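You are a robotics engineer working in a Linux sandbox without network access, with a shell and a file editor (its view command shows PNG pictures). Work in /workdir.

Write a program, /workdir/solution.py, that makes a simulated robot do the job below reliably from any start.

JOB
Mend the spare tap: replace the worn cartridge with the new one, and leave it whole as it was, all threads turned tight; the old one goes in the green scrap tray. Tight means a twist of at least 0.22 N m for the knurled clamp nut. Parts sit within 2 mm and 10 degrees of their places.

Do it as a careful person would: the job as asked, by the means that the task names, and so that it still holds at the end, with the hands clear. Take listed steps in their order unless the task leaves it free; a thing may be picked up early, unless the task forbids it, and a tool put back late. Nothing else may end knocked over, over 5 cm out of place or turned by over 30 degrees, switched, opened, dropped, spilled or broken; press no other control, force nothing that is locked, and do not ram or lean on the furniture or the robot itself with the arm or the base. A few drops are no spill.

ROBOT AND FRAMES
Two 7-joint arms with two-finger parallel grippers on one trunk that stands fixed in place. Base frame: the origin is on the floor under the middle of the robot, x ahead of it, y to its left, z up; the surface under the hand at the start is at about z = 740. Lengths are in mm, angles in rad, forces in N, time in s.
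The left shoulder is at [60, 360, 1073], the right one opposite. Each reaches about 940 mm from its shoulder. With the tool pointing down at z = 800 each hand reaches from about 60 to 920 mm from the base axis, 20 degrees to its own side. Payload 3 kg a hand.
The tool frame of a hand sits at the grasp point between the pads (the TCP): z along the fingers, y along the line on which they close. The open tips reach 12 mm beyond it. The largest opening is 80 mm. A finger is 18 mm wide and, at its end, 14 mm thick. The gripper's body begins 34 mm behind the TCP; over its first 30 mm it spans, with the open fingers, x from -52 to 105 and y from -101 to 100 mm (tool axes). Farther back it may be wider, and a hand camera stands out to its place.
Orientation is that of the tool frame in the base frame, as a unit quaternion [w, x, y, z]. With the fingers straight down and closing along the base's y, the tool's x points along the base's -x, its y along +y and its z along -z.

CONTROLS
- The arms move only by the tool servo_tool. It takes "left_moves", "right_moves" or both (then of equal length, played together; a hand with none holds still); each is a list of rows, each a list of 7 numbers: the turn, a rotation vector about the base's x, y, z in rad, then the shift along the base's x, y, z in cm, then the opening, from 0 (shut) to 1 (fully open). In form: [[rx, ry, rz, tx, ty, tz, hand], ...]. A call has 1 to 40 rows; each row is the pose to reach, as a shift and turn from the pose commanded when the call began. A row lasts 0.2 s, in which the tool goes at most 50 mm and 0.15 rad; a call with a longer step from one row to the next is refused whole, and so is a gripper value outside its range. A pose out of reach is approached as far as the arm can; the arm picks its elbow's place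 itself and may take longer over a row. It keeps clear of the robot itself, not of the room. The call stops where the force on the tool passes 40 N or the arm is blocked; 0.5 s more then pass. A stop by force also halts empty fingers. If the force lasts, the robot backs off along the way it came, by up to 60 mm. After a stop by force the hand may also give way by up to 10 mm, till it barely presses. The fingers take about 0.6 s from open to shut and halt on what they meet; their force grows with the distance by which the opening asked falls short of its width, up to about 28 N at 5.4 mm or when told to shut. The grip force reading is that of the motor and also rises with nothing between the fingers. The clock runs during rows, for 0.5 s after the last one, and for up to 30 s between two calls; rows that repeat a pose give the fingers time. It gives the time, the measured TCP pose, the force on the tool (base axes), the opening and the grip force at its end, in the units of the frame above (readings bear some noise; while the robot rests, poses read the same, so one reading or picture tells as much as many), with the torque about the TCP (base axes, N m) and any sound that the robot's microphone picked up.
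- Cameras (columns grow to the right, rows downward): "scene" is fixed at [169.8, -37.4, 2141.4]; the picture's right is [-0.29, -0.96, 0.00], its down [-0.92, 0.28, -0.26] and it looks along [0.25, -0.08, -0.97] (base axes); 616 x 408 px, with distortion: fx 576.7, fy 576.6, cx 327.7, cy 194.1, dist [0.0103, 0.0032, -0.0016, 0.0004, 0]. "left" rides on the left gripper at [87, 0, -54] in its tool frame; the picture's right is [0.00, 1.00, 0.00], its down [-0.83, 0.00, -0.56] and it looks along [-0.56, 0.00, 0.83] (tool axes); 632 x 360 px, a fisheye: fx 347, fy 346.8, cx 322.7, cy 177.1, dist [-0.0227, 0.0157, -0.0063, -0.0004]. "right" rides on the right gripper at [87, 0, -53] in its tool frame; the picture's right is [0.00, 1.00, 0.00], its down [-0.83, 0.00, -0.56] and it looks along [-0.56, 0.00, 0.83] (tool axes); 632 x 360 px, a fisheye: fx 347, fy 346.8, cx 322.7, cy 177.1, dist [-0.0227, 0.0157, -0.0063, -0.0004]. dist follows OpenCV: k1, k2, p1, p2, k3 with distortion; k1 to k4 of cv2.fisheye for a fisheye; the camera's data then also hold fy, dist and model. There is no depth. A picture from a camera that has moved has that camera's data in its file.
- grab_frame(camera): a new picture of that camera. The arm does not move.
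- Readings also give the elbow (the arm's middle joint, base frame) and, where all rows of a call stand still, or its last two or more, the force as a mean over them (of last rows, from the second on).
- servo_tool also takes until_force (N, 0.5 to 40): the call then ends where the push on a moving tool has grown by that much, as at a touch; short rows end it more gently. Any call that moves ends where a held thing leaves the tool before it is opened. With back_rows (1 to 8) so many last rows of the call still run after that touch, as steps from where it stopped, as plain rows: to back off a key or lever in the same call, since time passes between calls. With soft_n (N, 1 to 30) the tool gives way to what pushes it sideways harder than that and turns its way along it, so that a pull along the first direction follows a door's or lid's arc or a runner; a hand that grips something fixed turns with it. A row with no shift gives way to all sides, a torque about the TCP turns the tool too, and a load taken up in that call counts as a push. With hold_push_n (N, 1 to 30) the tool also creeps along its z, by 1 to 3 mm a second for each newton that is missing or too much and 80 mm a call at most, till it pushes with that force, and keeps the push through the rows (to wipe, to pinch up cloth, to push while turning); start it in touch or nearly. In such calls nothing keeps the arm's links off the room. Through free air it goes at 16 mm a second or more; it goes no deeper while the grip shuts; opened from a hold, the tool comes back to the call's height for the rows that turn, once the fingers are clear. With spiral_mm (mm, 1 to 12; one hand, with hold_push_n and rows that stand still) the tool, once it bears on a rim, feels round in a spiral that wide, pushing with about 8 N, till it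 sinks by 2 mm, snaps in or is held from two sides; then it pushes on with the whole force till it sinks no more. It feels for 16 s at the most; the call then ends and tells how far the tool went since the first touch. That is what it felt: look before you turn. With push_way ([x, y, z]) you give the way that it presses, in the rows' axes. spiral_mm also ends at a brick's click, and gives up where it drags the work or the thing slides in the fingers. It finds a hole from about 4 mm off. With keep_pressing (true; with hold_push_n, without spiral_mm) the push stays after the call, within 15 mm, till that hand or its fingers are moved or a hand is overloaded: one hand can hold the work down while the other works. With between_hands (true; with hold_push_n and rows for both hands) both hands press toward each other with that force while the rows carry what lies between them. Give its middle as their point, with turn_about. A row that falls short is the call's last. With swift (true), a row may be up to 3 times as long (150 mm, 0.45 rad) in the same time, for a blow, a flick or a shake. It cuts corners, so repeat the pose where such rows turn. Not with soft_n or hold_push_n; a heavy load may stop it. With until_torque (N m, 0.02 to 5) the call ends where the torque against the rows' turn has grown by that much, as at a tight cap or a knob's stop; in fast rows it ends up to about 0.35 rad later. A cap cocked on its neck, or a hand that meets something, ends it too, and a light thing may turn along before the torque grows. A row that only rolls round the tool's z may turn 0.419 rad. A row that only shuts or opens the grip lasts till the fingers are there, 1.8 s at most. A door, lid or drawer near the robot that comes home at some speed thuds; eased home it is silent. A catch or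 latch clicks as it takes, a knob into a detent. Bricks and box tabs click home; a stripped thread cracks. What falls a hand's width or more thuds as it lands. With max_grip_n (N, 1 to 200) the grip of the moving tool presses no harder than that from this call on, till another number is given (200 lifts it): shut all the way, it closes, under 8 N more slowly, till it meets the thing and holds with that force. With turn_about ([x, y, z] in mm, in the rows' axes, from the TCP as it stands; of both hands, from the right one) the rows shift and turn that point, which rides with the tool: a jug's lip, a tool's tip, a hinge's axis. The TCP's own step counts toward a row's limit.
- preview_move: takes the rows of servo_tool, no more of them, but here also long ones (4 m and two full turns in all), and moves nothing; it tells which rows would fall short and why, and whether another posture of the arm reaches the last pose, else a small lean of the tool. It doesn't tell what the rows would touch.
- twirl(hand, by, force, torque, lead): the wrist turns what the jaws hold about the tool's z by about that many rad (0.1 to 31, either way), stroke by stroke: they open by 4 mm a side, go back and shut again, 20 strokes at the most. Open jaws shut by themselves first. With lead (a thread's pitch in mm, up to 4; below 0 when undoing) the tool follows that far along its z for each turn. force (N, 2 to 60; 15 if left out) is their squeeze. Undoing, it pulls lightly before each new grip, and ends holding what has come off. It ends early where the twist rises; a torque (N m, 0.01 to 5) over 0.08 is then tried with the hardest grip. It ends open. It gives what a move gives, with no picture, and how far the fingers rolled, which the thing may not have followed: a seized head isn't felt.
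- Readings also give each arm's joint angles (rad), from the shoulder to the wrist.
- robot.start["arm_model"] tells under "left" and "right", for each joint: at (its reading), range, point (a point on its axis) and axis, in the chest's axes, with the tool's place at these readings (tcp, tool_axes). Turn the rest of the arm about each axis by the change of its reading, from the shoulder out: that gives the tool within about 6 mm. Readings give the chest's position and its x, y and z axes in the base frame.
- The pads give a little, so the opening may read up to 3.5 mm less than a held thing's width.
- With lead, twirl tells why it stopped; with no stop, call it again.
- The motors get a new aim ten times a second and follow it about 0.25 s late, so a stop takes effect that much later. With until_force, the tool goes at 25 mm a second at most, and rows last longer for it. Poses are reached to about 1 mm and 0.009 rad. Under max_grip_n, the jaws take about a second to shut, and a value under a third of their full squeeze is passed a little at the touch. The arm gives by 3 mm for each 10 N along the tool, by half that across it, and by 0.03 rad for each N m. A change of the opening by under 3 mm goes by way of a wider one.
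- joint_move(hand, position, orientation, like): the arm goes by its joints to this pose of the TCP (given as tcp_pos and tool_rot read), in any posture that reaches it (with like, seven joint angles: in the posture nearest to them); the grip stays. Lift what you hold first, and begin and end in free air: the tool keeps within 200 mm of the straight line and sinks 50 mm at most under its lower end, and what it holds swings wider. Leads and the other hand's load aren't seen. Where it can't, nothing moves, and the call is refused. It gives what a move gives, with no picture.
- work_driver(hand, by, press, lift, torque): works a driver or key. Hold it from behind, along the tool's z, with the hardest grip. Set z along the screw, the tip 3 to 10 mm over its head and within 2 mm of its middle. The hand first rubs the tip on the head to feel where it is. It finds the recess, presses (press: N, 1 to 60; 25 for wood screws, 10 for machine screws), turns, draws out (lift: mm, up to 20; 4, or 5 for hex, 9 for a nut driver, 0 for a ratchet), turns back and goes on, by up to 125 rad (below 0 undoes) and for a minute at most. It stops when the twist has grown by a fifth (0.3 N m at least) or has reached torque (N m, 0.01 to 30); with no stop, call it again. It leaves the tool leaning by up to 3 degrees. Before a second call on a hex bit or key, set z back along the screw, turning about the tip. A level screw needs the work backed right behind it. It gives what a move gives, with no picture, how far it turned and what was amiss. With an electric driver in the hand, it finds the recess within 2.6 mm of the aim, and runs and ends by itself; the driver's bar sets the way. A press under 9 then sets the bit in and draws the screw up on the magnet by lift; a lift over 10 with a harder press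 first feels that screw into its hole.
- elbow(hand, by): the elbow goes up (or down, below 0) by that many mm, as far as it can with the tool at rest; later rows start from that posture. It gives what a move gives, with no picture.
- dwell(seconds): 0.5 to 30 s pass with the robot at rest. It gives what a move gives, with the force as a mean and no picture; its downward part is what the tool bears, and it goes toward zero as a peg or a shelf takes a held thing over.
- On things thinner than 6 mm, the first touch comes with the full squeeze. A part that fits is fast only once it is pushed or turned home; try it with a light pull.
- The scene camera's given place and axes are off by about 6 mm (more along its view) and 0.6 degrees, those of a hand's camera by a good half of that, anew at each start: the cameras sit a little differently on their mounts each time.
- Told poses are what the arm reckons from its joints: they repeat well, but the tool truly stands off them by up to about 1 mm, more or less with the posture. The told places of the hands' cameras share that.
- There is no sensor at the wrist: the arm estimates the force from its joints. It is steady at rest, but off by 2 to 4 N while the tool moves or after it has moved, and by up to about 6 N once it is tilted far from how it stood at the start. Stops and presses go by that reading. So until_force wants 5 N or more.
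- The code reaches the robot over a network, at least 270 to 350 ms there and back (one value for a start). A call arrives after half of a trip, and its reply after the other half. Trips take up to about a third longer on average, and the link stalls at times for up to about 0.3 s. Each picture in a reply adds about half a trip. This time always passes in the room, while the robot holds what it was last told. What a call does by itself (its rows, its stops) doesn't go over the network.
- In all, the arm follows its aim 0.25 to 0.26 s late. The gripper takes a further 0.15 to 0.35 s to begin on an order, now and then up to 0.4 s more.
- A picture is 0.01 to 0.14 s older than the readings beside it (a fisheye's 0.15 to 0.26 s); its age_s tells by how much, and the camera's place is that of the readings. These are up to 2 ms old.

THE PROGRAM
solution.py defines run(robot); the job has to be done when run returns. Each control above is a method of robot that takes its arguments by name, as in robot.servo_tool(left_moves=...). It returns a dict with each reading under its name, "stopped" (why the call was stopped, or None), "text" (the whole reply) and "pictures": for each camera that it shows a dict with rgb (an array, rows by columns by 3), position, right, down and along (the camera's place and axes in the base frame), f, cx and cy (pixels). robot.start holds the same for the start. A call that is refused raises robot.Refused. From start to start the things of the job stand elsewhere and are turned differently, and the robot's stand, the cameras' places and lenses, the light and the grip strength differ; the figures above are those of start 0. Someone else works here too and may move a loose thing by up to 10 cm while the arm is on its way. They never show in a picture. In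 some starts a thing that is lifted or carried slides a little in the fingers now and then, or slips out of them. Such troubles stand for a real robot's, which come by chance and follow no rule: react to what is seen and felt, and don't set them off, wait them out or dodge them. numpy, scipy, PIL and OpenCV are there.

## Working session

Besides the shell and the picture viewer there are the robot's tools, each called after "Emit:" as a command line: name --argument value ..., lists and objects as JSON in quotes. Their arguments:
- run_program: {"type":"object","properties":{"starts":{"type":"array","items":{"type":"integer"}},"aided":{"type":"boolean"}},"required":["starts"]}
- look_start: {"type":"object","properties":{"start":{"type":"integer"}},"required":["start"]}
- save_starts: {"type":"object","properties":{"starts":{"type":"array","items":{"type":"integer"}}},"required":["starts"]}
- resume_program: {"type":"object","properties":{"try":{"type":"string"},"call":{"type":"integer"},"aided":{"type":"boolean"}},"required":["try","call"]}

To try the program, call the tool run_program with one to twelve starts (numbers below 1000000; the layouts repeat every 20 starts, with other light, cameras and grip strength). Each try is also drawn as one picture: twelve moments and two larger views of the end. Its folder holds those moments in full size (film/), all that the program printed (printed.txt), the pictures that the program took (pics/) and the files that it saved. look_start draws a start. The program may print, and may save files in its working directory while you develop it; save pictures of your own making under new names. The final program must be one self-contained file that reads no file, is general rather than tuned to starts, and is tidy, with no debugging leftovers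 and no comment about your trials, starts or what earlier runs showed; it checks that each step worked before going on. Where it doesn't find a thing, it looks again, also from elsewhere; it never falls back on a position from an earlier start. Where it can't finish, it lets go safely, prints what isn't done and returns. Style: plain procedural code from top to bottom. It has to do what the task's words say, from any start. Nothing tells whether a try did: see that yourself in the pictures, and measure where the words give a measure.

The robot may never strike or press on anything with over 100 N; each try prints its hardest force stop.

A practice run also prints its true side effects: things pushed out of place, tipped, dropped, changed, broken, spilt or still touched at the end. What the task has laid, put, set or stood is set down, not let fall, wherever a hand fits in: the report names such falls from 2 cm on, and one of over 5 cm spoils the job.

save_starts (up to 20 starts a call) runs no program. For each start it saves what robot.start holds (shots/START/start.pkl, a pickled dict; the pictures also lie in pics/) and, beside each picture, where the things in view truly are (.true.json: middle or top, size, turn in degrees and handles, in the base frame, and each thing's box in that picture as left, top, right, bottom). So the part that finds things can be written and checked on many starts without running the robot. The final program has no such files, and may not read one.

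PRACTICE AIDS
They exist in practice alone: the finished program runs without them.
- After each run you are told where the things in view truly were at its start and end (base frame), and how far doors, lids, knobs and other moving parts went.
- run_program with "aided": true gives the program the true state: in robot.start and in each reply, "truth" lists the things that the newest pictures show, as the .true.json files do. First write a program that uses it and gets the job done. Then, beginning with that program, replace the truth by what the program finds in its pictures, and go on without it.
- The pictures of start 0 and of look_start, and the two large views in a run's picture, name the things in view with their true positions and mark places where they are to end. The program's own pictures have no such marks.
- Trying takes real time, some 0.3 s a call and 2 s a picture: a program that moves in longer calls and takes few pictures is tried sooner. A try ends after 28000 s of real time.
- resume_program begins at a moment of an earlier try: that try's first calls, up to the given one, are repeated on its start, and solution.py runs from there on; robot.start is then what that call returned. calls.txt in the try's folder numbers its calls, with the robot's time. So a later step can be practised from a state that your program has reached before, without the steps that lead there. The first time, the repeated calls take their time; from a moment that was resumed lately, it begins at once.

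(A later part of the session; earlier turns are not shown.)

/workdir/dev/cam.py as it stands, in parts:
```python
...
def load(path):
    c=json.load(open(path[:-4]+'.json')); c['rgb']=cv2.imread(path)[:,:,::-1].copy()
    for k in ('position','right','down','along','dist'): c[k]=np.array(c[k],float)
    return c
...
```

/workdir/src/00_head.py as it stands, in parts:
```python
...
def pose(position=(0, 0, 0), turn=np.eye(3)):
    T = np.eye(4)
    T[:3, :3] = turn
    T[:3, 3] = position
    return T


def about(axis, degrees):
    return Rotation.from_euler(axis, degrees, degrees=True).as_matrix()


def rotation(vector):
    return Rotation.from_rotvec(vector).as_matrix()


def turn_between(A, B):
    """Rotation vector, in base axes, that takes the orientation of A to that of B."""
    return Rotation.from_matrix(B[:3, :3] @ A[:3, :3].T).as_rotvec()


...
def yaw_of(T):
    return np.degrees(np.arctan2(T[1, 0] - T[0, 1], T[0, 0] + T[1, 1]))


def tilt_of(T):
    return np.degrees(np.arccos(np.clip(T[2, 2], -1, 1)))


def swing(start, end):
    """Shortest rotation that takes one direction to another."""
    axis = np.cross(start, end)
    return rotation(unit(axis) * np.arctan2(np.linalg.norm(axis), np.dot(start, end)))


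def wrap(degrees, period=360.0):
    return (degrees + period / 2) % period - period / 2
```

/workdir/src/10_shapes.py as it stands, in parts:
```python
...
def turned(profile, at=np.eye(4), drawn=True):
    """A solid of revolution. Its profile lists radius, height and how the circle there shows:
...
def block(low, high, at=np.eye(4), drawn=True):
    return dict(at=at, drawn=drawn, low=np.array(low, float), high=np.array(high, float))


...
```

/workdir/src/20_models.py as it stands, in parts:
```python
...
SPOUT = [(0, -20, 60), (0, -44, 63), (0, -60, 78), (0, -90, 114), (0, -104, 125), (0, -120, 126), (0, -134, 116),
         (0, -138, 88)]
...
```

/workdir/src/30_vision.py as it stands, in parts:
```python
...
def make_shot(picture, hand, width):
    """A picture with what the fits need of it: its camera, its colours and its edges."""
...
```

View /workdir/dev/a.png

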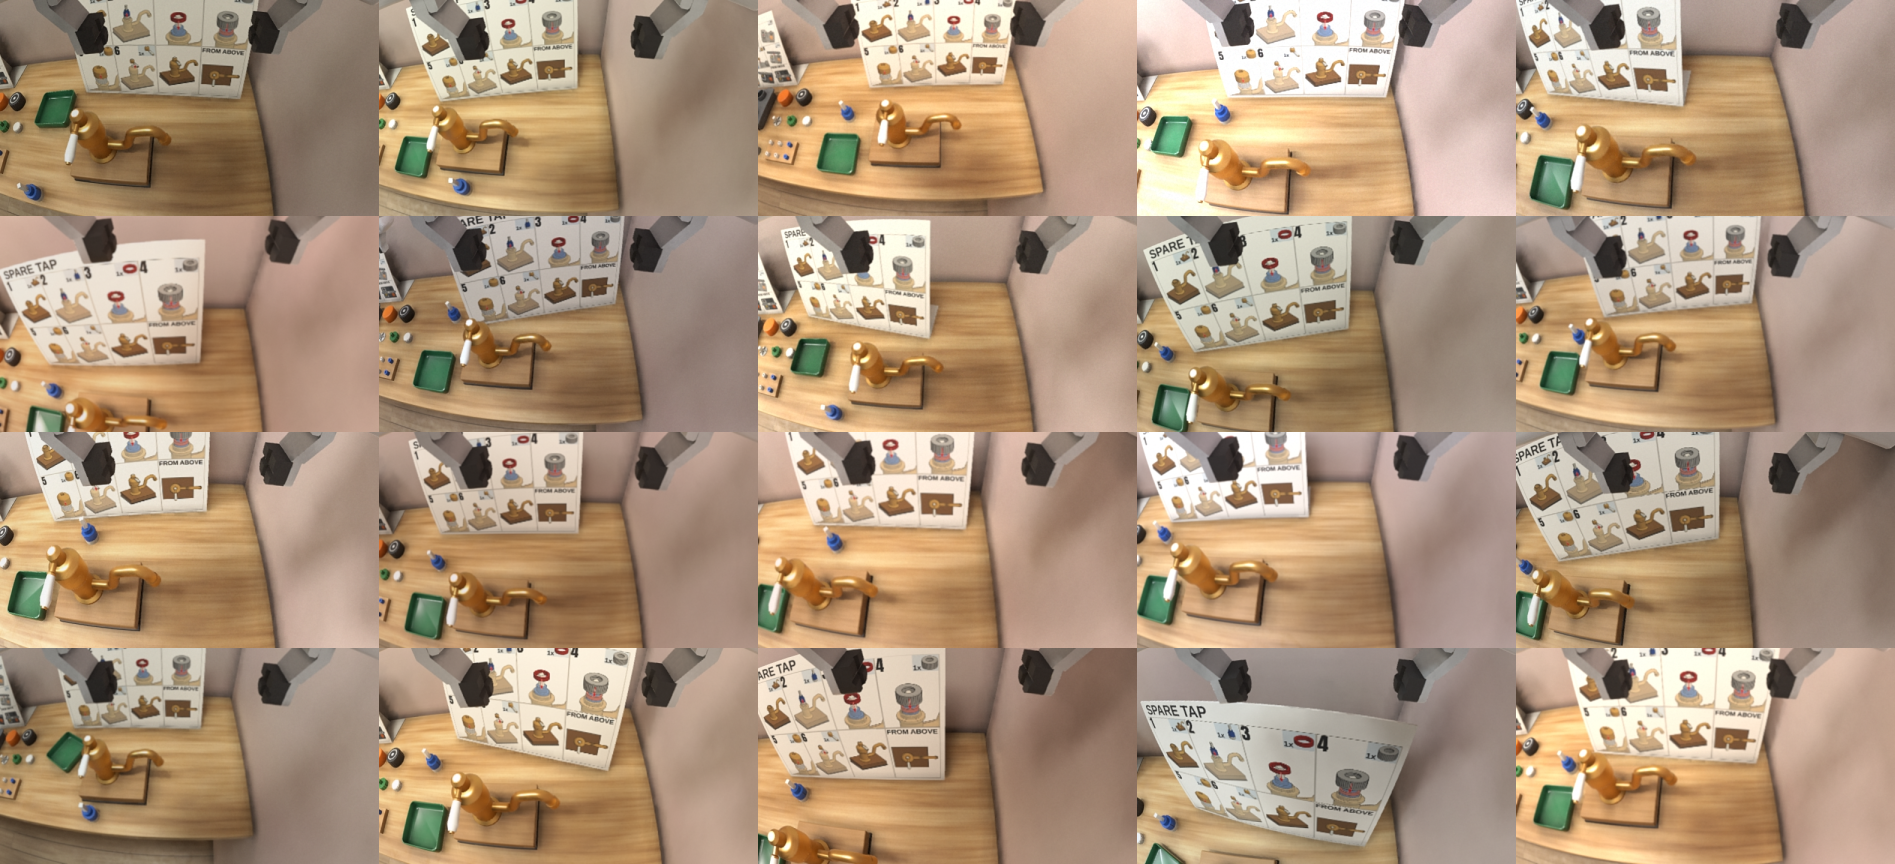

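```bash
cd /workdir; ls runs/010_start2 runs/011_start0; grep -n -A3 "twirl" runs/010_start2/printed.txt | cut -c1-420; echo; cut -c1-200 runs/011_start0/printed.txt | tail -42; python3 - <<'E'
import pickle
for i in range(20):
    s=pickle.load(open(f'/workdir/shots/{i}/start.pkl','rb')); print(i,s['left_tcp_pos'],s['right_tcp_pos'],s['right_tool_rot'],s['right_joint angles'],s['right_elbow'])
E
```

```text
runs/010_start2:
calls.txt
data.pkl
film
film.png
pics
printed.txt
solution.py

runs/011_start0:
calls.txt
film
film.png
ik.pkl
pics
printed.txt
solution.py
69:twirl          t=158.8 p=[ 559.7 -237.   879.7] ypr=[-1.597e+02  1.000e-01  1.000e-01] F=[-0.3, -0.5, -1.1] T=[0.03, -0.08, -0.12] w=74.1 gf=0.0 q7=-3.21 el=-334 stop=None 
70-0]]
71-fingers rolled: -12.933
72-strokes: 6
--
74:twirl          t=221.1 p=[ 559.3 -236.9  885.7] ypr=[-1.497e+02  0.000e+00  1.000e-01] F=[-0.8, -0.8, -2.5] T=[0.08, -0.19, -0.28] w=49.0 gf=27.4 q7=-3.31 el=-355 stop=it has come off its thread and is still held 
75-0]]
76-fingers rolled: -12.741
77-strokes: 5
--
229:twirl          t=465.7 p=[ 560.2 -236.6  876.4] ypr=[-131.    -0.     0.5] F=[-1.3, -0.1, -0.3] T=[0.01, -0.22, 0.01] w=74.5 gf=0.0 q7=1.78 el=-93 stop=None 
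230-0]]
231-hardest press of base, trunk or arm so far: 34 N
232-stops so far: 3
--
236:twirl          t=492.5 p=[ 559.5 -237.2  875.9] ypr=[39.2 -0.  -0.4] F=[0.1, -0.1, 0.8] T=[-0.08, -0.08, -0.15] w=74.1 gf=0.1 q7=-0.96 el=-186 stop=the twist at the wrist rose to the torque asked for 
237-0]]
238-hardest press of base, trunk or arm so far: 34 N
239-stops so far: 3

chest position: [-0.1, 0.0, 1072.8]
chest axes: [[1.0, 0.0, 0.0], [0.0, 1.0, -0.0001], [0.0, 0.0001, 1.0]]
grip           t=170.1 p=[ 560.1 -187.3  875.7] ypr=[-33.8   0.1   0.4] F=[-1.7, 0.7, -1.4] T=[-0.2, -0.13, -0.01] w=64.4 gf=0.1 q7=0.93 el=-311 stop=None 
go             t=171.7 p=[ 559.4 -187.3  985.5] ypr=[-33.8   0.1   0.4] F=[-0.8, 1.4, -0.4] T=[-0.09, -0.07, -0.04] w=64.4 gf=0.0 q7=0.92 el=-328 stop=None 
go             t=173.7 p=[ 560.2 -187.2  985.5] ypr=[0.2 0.1 0.3] F=[0.2, 1.0, -2.2] T=[-0.16, -0.01, -0.01] w=64.4 gf=0.1 q7=0.33 el=-329 stop=None 
Q [0.253, 0.054, 0.079, 2.236, -0.002, 0.859, 0.328] [153.8, -329.0, 1383.9]
go             t=177.7 p=[ 559.7 -187.1  985.6] ypr=[0.1 0.1 0.3] F=[0.3, 1.0, -2.0] T=[-0.14, 0.01, -0.02] w=64.4 gf=0.1 q7=0.33 el=-329 stop=None 
Q [0.253, 0.052, 0.079, 2.238, 0.0, 0.859, 0.332] [153.8, -329.0, 1383.9]
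go             t=179.3 p=[ 559.7 -187.2  985.5] ypr=[60.4  0.4  0. ] F=[-0.1, 0.5, 0.4] T=[-0.12, 0.06, 0.03] w=64.4 gf=0.1 q7=-0.72 el=-329 stop=None 
Q [0.222, 0.052, 0.11, 2.239, -0.003, 0.855, -0.719] [153.8, -329.0, 1383.9]
go             t=180.9 p=[ 559.7 -187.   985.6] ypr=[120.    0.4   0.2] F=[-0.5, 0.7, -1.0] T=[-0.22, -0.13, 0.02] w=64.4 gf=0.1 q7=-1.75 el=-330 stop=None 
Q [0.194, 0.054, 0.141, 2.238, -0.016, 0.857, -1.751] [153.9, -330.1, 1384.0]
go             t=182.5 p=[ 559.7 -187.   985.7] ypr=[59.9 -0.1  0.2] F=[-1.1, 0.6, 0.0] T=[-0.18, 0.0, -0.04] w=64.4 gf=0.1 q7=-0.70 el=-329 stop=None 
Q [0.216, 0.051, 0.117, 2.243, -0.012, 0.852, -0.703] [152.9, -329.9, 1383.9]
go             t=184.1 p=[ 559.8 -187.5  985.8] ypr=[0.2 0.  0. ] F=[-0.5, -0.3, -0.5] T=[-0.18, -0.01, 0.08] w=64.4 gf=0.1 q7=0.33 el=-329 stop=None 
Q [0.239, 0.051, 0.094, 2.243, -0.007, 0.85, 0.333] [152.8, -329.1, 1385.0]
go             t=185.8 p=[ 559.9 -187.6  985.8] ypr=[-59.7   0.    0. ] F=[-0.4, -0.1, 0.4] T=[-0.07, 0.02, 0.03] w=64.4 gf=0.1 q7=1.38 el=-329 stop=None 
Q [0.262, 0.049, 0.072, 2.243, -0.005, 0.848, 1.379] [152.8, -329.1, 1385.0]
go             t=187.4 p=[ 559.9 -187.5  985.9] ypr=[ 0.2  0.1 -0. ] F=[-0.2, 0.1, -0.5] T=[-0.1, 0.03, 0.05] w=64.4 gf=0.0 q7=0.33 el=-329 stop=None 
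Q [0.232, 0.049, 0.099, 2.243, -0.005, 0.85, 0.332] [152.8, -329.1, 1385.0]
go             t=189.6 p=[ 559.6 -186.9  985.8] ypr=[1.203e+02 1.000e-01 2.000e-01] F=[-0.6, -0.6, -1.0] T=[0.1, -0.19, 0.09] w=64.4 gf=0.0 q7=-1.75 el=-330 stop=None 
Q [0.176, 0.051, 0.159, 2.241, -0.016, 0.852, -1.754] [154.1, -330.0, 1384.0]
go             t=192.0 p=[ 559.8 -187.1  986. ] ypr=[0.1 0.3 0.3] F=[-0.1, -0.6, -0.4] T=[-0.05, 0.01, 0.05] w=64.4 gf=0.0 q7=0.33 el=-330 stop=None 
Q [0.223, 0.051, 0.11, 2.239, 0.002, 0.855, 0.328] [154.1, -330.0, 1384.0]
go             t=194.2 p=[ 559.6 -186.9  985.7] ypr=[1.203e+02 1.000e-01 2.000e-01] F=[-0.8, 0.0, -0.7] T=[-0.14, -0.17, -0.04] w=64.4 gf=0.0 q7=-1.75 el=-330 stop=None 
Q [0.168, 0.051, 0.168, 2.241, -0.017, 0.852, -1.754] [154.1, -330.0, 1384.0]
go             t=196.4 p=[ 559.6 -187.2  985.7] ypr=[-0.2  0.1 -0.1] F=[0.9, 1.2, -1.5] T=[-0.22, 0.1, 0.11] w=64.4 gf=0.1 q7=0.34 el=-330 stop=None 
Q [0.215, 0.049, 0.117, 2.244, -0.005, 0.846, 0.34] [153.0, -330.0, 1385.0]
go             t=198.3 p=[560.  -37.  985.4] ypr=[ 0.   0.1 -0.1] F=[-0.5, -0.1, -1.2] T=[0.03, -0.08, 0.08] w=64.4 gf=0.1 q7=0.62 el=-289 stop=None 
Q [0.365, 0.236, 0.22, 1.998, -0.063, 0.911, 0.616] [195.8, -289.1, 1361.0]
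go             t=200.3 p=[459.9 -37.7 855.3] ypr=[-0.1  0.2 -0.1] F=[0.7, 0.3, -0.7] T=[-0.05, 0.12, 0.0] w=64.4 gf=0.1 q7=0.77 el=-274 stop=None 
Q [0.436, 0.278, 0.23, 2.354, -0.124, 0.517, 0.766] [201.0, -274.0, 1355.1]
go             t=202.1 p=[459.9 -37.5 986. ] ypr=[-0.   0.   0.2] F=[-1.0, 0.7, 0.5] T=[-0.11, -0.08, -0.13] w=64.4 gf=0.2 q7=0.68 el=-307 stop=None 
Q [0.41, 0.009, 0.269, 2.293, 0.0, 0.843, 0.677] [127.0, -307.0, 1388.2]
go             t=204.5 p=[ 459.7 -307.4  986.1] ypr=[-0.   0.   0.2] F=[-0.4, -1.1, -1.2] T=[0.09, -0.02, 0.03] w=64.4 gf=0.0 q7=0.16 el=-370 stop=None 
Q [0.215, -0.312, -0.086, 2.646, -0.037, 0.812, 0.157] [42.9, -370.9, 1399.0]
go             t=206.3 p=[ 459.2 -307.   835.6] ypr=[0.1 0.  0.3] F=[-1.7, 0.9, 1.2] T=[-0.33, -0.24, 0.13] w=64.4 gf=0.0 q7=0.12 el=-342 stop=None 
Q [0.218, 0.098, -0.08, 2.714, 0.023, 0.335, 0.115] [172.0, -342.0, 1379.0]
go             t=208.1 p=[ 459.8 -307.   985.5] ypr=[ 0.  -0.1  0.2] F=[-1.1, 0.7, -1.0] T=[-0.07, -0.04, 0.03] w=64.4 gf=0.0 q7=0.16 el=-370 stop=None 
Q [0.206, -0.311, -0.075, 2.646, -0.033, 0.81, 0.157] [43.1, -370.2, 1398.9]
go             t=210.0 p=[ 559.9 -186.8  985.6] ypr=[ 0.1 -0.1  0.2] F=[-0.1, 0.2, -1.1] T=[0.05, -0.09, 0.05] w=64.4 gf=0.0 q7=0.33 el=-328 stop=None 
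Q [0.295, 0.052, 0.037, 2.239, -0.002, 0.855, 0.333] [154.0, -328.1, 1384.2]
0 [519.5, 136.4, 1147.4] [488.2, -354.5, 1105.7] [0.001, 0.0, 1.0, 0.0] [0.017, -0.391, -0.005, 2.389, -0.003, 1.141, 0.014] [16.0, -361.0, 1397.1]
1 [332.4, 48.0, 1118.3] [405.1, -424.9, 1133.7] [0.0, 0.001, 1.0, 0.0] [-0.168, -0.66, -0.016, 2.524, -0.01, 1.278, -0.175] [-67.1, -340.0, 1372.9]
2 [576.4, 104.1, 1100.4] [419.9, -341.0, 1174.0] [0.0, 0.0, 1.0, 0.001] [0.033, -0.634, 0.014, 2.405, 0.01, 1.37, 0.044] [-61.0, -362.9, 1377.1]
3 [408.6, 37.7, 1078.4] [595.4, -356.1, 1105.3] [0.0, -0.001, 1.0, 0.0] [0.012, -0.061, -0.005, 2.051, 0.0, 1.152, 0.007] [122.8, -360.1, 1393.1]
4 [406.6, 55.6, 1084.4] [531.4, -344.0, 1078.2] [0.0, 0.0, 1.0, 0.0] [0.033, -0.23, 0.0, 2.309, 0.0, 1.065, 0.033] [68.0, -360.1, 1399.1]
5 [334.4, 32.9, 1150.8] [499.7, -370.7, 1162.5] [0.0, -0.001, 1.0, 0.0] [0.002, -0.379, -0.023, 2.231, -0.009, 1.29, -0.019] [20.0, -362.1, 1397.1]
6 [633.6, 42.0, 1066.0] [444.4, -354.7, 1149.9] [0.0, -0.001, 1.0, 0.0] [0.061, -0.553, -0.04, 2.407, -0.023, 1.288, 0.033] [-35.0, -369.1, 1385.0]
7 [484.5, 23.4, 1094.0] [435.5, -336.2, 1154.5] [0.0, -0.001, 1.0, 0.001] [0.026, -0.581, 0.03, 2.417, 0.019, 1.306, 0.045] [-44.0, -360.1, 1382.1]
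8 [407.3, 51.4, 1095.5] [451.7, -385.4, 1135.0] [0.001, -0.002, 1.0, -0.001] [-0.035, -0.522, -0.024, 2.423, -0.014, 1.239, -0.054] [-25.9, -359.0, 1388.0]
9 [614.8, 39.5, 1084.2] [455.3, -382.1, 1123.7] [0.0, 0.0, 1.0, 0.0] [-0.023, -0.504, -0.028, 2.438, -0.014, 1.21, -0.044] [-20.9, -360.1, 1389.0]
10 [406.7, 54.7, 1111.3] [418.5, -374.0, 1071.4] [0.001, -0.001, 1.0, 0.0] [-0.04, -0.595, 0.0, 2.642, 0.002, 1.094, -0.042] [-47.9, -354.9, 1381.0]
11 [651.0, 153.1, 1102.9] [526.1, -366.1, 1143.1] [0.0, 0.0, 1.0, 0.0] [-0.007, -0.29, -0.005, 2.199, -0.002, 1.234, -0.012] [49.1, -360.1, 1399.0]
12 [406.4, 54.9, 1105.2] [482.9, -440.8, 1083.3] [0.0, -0.002, 1.0, 0.0] [-0.178, -0.363, -0.01, 2.423, -0.003, 1.084, -0.19] [25.1, -355.1, 1398.1]
13 [544.2, 107.5, 1149.8] [508.8, -403.7, 1079.5] [-0.001, -0.001, 1.0, 0.0] [-0.108, -0.295, 0.01, 2.368, 0.003, 1.07, -0.101] [47.0, -358.1, 1398.8]
14 [611.9, 120.3, 1168.4] [504.0, -441.7, 1083.9] [0.0, 0.0, 1.0, 0.0] [-0.187, -0.298, 0.003, 2.36, 0.002, 1.079, -0.183] [46.9, -357.2, 1399.1]
15 [676.9, 107.3, 1136.9] [454.3, -381.4, 1152.9] [0.0, 0.0, 1.0, 0.0] [-0.009, -0.52, -0.038, 2.374, -0.019, 1.286, -0.037] [-25.1, -362.1, 1388.1]
16 [334.0, -35.4, 1115.8] [462.5, -445.8, 1102.2] [-0.001, 0.0, 1.0, 0.0] [-0.236, -0.44, 0.023, 2.438, 0.01, 1.143, -0.22] [2.0, -343.9, 1394.0]
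17 [334.2, 39.8, 1115.0] [522.2, -433.8, 1104.3] [0.0, -0.002, 1.0, -0.002] [-0.154, -0.264, -0.003, 2.272, -0.003, 1.133, -0.159] [57.0, -360.0, 1400.1]
18 [641.3, 120.0, 1153.3] [573.3, -381.2, 1131.2] [0.0, 0.001, 1.0, 0.0] [-0.021, -0.14, -0.021, 2.073, -0.003, 1.208, -0.038] [98.1, -362.0, 1397.0]
19 [409.0, 34.4, 1102.5] [479.3, -376.3, 1097.6] [0.0, -0.001, 1.0, 0.0] [-0.021, -0.412, -0.016, 2.428, -0.007, 1.124, -0.035] [8.8, -359.8, 1396.1]
```

```bash
cd /workdir && python3 - <<'E'
s=open('src/20_models.py').read()
a=s.index('SPOUT ='); b=s.index('SEAT =')
s=s[:a]+'''SPOUT = [(0, -20, 64), (0, -50, 64), (0, -63, 70), (0, -80, 110), (0, -91, 121), (0, -114, 125), (0, -127, 118),
         (0, -134, 101), (0, -134, 82)]
CARTRIDGE = [turned([(0, 0, 0), (17.1, 0.2, 1), (17, 14, 1), (17.2, 33.5, 1), (11.9, 34, 1), (12.1, 47.2, 1), (0, 48, 0)]),
             block((-5, -5, 48), (5, 5, 77.6))]
SHAPES = {
    "body": [turned([(0, 33, 0), (31.4, 33, -1), (31.4, 35, 1), (23.9, 38.8, 1), (23.8, 92, -1), (28.3, 98, 0),
                     (28.9, 106.5, 1), (20.6, 110, -1), (20.3, 120, -1), (18.5, 119.3, 1), (18.1, 89, 0), (0, 89, 0)]),
             block((-64.7, -99.6, 6.3), (64.7, 69.6, 33.3)), block((-67, -102, 0.3), (67, 72, 6.3))]
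    + [rod(start, end, 8.9) for start, end in zip(SPOUT, SPOUT[1:])],
    "old": CARTRIDGE,
    "new": CARTRIDGE,
    "ring": [turned([(12.7, 0.3, 1), (17.1, 0.2, 1), (17.2, 8.6, 1), (12.7, 8.9, 1)])],
    "nut": [turned([(21.5, 0, 1), (24.7, 0.1, 1), (24.6, 25.3, 1), (12.5, 25.7, 1), (12.7, 22.2, 1), (21.5, 22, 0)])],
    "dome": [turned([(26, -0.1, 1), (28.8, -0.3, 1), (28.7, 30, 1), (23.2, 37.2, 0), (14.1, 43, 0), (8.7, 42.6, 1),
                     (9.2, 41, -1), (14, 41, -1), (26, 29, -1)])],
    "lever": [turned([(0, 0, 0), (12.8, -0.3, 1), (12.9, 18.6, 1), (8.2, 24, 0), (6.6, 24.1, 1), (0, 24.1, 0)]),
              turned([(0, 10, 0), (4.5, 10, -1), (4.5, 26, -1), (6.6, 27.6, 0), (6.3, 31, 1), (8.6, 66, 0), (6, 76, 1),
                      (3.5, 76, -1), (3.3, 80, 0), (0, 80, 0)], pose((0, 0, 8.4), about("y", -90)))],
    "tray": [block((-54, -54, 0), (54, 54, 4), drawn=False)]
    + [block((53, -48, 1), (54.5, 48, 27.5), pose(turn=about("z", angle))) for angle in (0, 90, 180, 270)],
}
'''+s[b:]
open('src/20_models.py','w').write(s)
E
cat > src/50_arm.py <<'E'
# ---------------------------------------------------------------- the arm

DOWN = np.diag([-1.0, 1.0, -1.0])


def hand_pose(position, yaw=0.0, pitch=0.0):
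    """Fingers down. At yaw 0 the camera is on the robot's side; pitch tips the fingers away from it."""
    return pose(position, about("z", yaw) @ about("y", -pitch) @ DOWN)


def hand_yaw(hand):
    return wrap(yaw_of(hand[:3, :3] @ DOWN) - 65) + 65


def between(start, end, step):
    """Hand poses along a straight way, turning only through the wrist's free range."""
    yaws = [hand_yaw(start), hand_yaw(end)]
    leans = [Rotation.from_matrix(swing(-UP, hand[:3, 2])).as_rotvec() for hand in (start, end)]
    shift = end[:3, 3] - start[:3, 3]
    turn = np.radians(abs(yaws[1] - yaws[0])) + np.linalg.norm(leans[1] - leans[0])
    count = max(1, int(np.ceil(max(np.linalg.norm(shift) / step, turn / 0.14))))
    return [pose(start[:3, 3] + share * shift, rotation(leans[0] + share * (leans[1] - leans[0]))
                 @ about("z", yaws[0] + share * (yaws[1] - yaws[0])) @ DOWN)
            for share in np.arange(1, count + 1) / count]


def take_in(reply):
    """Keep the readings of a reply, and tell why the call was stopped, if it was."""
    w, x, y, z = reply["right_tool_rot"]
    state["hand"] = pose(reply["right_tcp_pos"], Rotation.from_quat([x, y, z, w]).as_matrix())
    state["width"] = reply["right_grip_width"]
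    state["reply"] = reply
    return reply.get("stopped")


def row(turn=(0, 0, 0), shift=(0, 0, 0)):
    return [*map(float, turn), *(float(mm) / 10 for mm in shift), state["opening"]]


def servo(rows, **options):
    return take_in(state["robot"].servo_tool(right_moves=rows, **options))


def move(target, step=40.0, **options):
    """Go straight to a hand pose, by at most step mm a row."""
    while True:
        start = state["hand"]
        way = between(start, target, step)
        rows = [row(turn_between(start, hand), hand[:3, 3] - start[:3, 3]) for hand in way[:21]]
        stopped = servo(rows + rows[-1:], **options)
        if stopped or len(way) <= 21:
            return stopped


def set_fingers(width):
    state["opening"] = float(np.clip(width / 80, 0, 1))
    return servo([row()] * 2)


def take_shot():
    picture = state["robot"].grab_frame(camera="right")["pictures"]["right"]
    return make_shot(picture, state["hand"], state["width"])


def park_left_arm():
    shift = np.array([400, 430, 1200]) - state["robot"].start["left_tcp_pos"]
    count = int(np.linalg.norm(shift) / 40) + 1
    rows = [[0, 0, 0, *map(float, shift * (i + 1) / count / 10), 1] for i in range(count)]
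    take_in(state["robot"].servo_tool(left_moves=rows))


E
cat > dev/hook.py <<'E'

# ================= dev hooks
import pickle
np.set_printoptions(precision=1,suppress=True,linewidth=200)
NAMES=dict(lever='spare tap lever',dome='brass dome',nut='knurled clamp nut',ring='thrust ring',old='worn cartridge',new='new cartridge',tray='green scrap tray',body='spare tap body',leaflet='tap leaflet')
KN={};N=[];TAG=['']
HALF=dict(old=39,new=39,ring=4.5,nut=13,dome=21.5,lever=12,tray=14,leaflet=0)
def true_pose(k,t):
    c=np.array(t['centre'],float)
    if k=='body':
        R=about('z',t['yaw']+90); return pose([*(c-R@[0,-38,0])[:2],740],R)
    if k=='lever':
        R=about('z',t['yaw']+90)@about('y',-t['tilt']); return pose(c-R@[-33.5,0,12],R)
    R=about('z',t['yaw'])@about('y',t['tilt']); return pose(c-R@[0,0,HALF[k]],R)
def upd(r):
    for t in r.get('truth',[]):
        for k,n in NAMES.items():
            if t['name']==n and 'centre' in t: KN[k]=t
def TP(k): return true_pose(k,KN[k])
def st(k): t=KN.get(k); return '%s(c=%s yaw %d tilt %d)'%(k,t['centre'],t['yaw'],t['tilt']) if t else k+'?'
def desc(T): return '%s yaw %.1f tilt %.1f'%(T[:3,3],yaw_of(T),tilt_of(T))
_take_in=take_in
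def take_in(r):
    s=_take_in(r); upd(r); H=state['hand']
    print('   t=%.0f %s y%.0f t%.0f F%s Tz%.2f w%.1f q1=%.2f q5=%.2f q6=%.2f q7=%.2f el=%d %s'%(r['clock'],H[:3,3],hand_yaw(H),180-tilt_of(H),r['right_force'],r['right_torque'][2],r['right_grip_width'],*[r['right_joint angles'][i] for i in (0,4,5,6)],r['right_elbow'][1],'STOP '+s[:110] if s else ''),r.get('sound') or '')
    return s
def take_shot():
    r=state['robot'].grab_frame(camera='right'); upd(r); L=state['reply']
    N.append(dict(tag=TAG[0],held=state.get('held'),truth=dict(KN),tcp=L['right_tcp_pos'],rot=L['right_tool_rot'],width=L['right_grip_width'],pic=r['pictures']['right'],mount=state['mount'].copy(),at={k:v.copy() for k,v in state.get('at',{}).items()}))
    print('   shot',len(N)-1)
    return make_shot(r['pictures']['right'],state['hand'],state['width'])
def begin(robot):
    state.update(robot=robot,mount=np.eye(4),opening=min(1.0,robot.start['right_grip_width']/80)); take_in(robot.start)
def dump(): pickle.dump(N,open('data.pkl','wb'))
E
cat > dev/c1.py <<'E'
def run(robot):
    begin(robot)
    try:
        park_left_arm()
        for p in ((450,-270,1120),(480,0,1120)):
            move(hand_pose(p,0,-15)); take_shot()
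        T=TP('body')[:3,3]
        move(hand_pose(T+[0,0,260],-50)); take_shot()
        for yaw,z in ((20,215),(100,250),(170,210)):
            move(hand_pose(T+[0,0,z],yaw)); take_shot()
        p=TP('new')[:3,3]; move(hand_pose(p+[0,0,210],30)); take_shot()
        rows=[[0,1.0,0,0,0,-15,1],[0,-1.0,0,0,0,-15,1],[1.0,0,0,0,0,-15,1],[0,0,0,90,0,0,1]]
        for r in (rows[:1],rows):
            q=robot.preview_move(right_moves=r); print({k:v for k,v in q.items() if k not in('truth','pictures')})
    finally: dump()
E
cat src/*.py dev/hook.py dev/c1.py > solution.py; python3 -c "import solution"; python3 -c "
import pickle; s=pickle.load(open('shots/0/start.pkl','rb')); print(s['arm_model']['right']['range'])"
```

```text
[[-2.86234, 2.86234], [-1.72788, 1.72788], [-2.86234, 2.86234], [0.10472, 3.03687], [-2.86234, 2.86234], [-0.57596, 3.12414], [-3.64774, 2.07694]]
```

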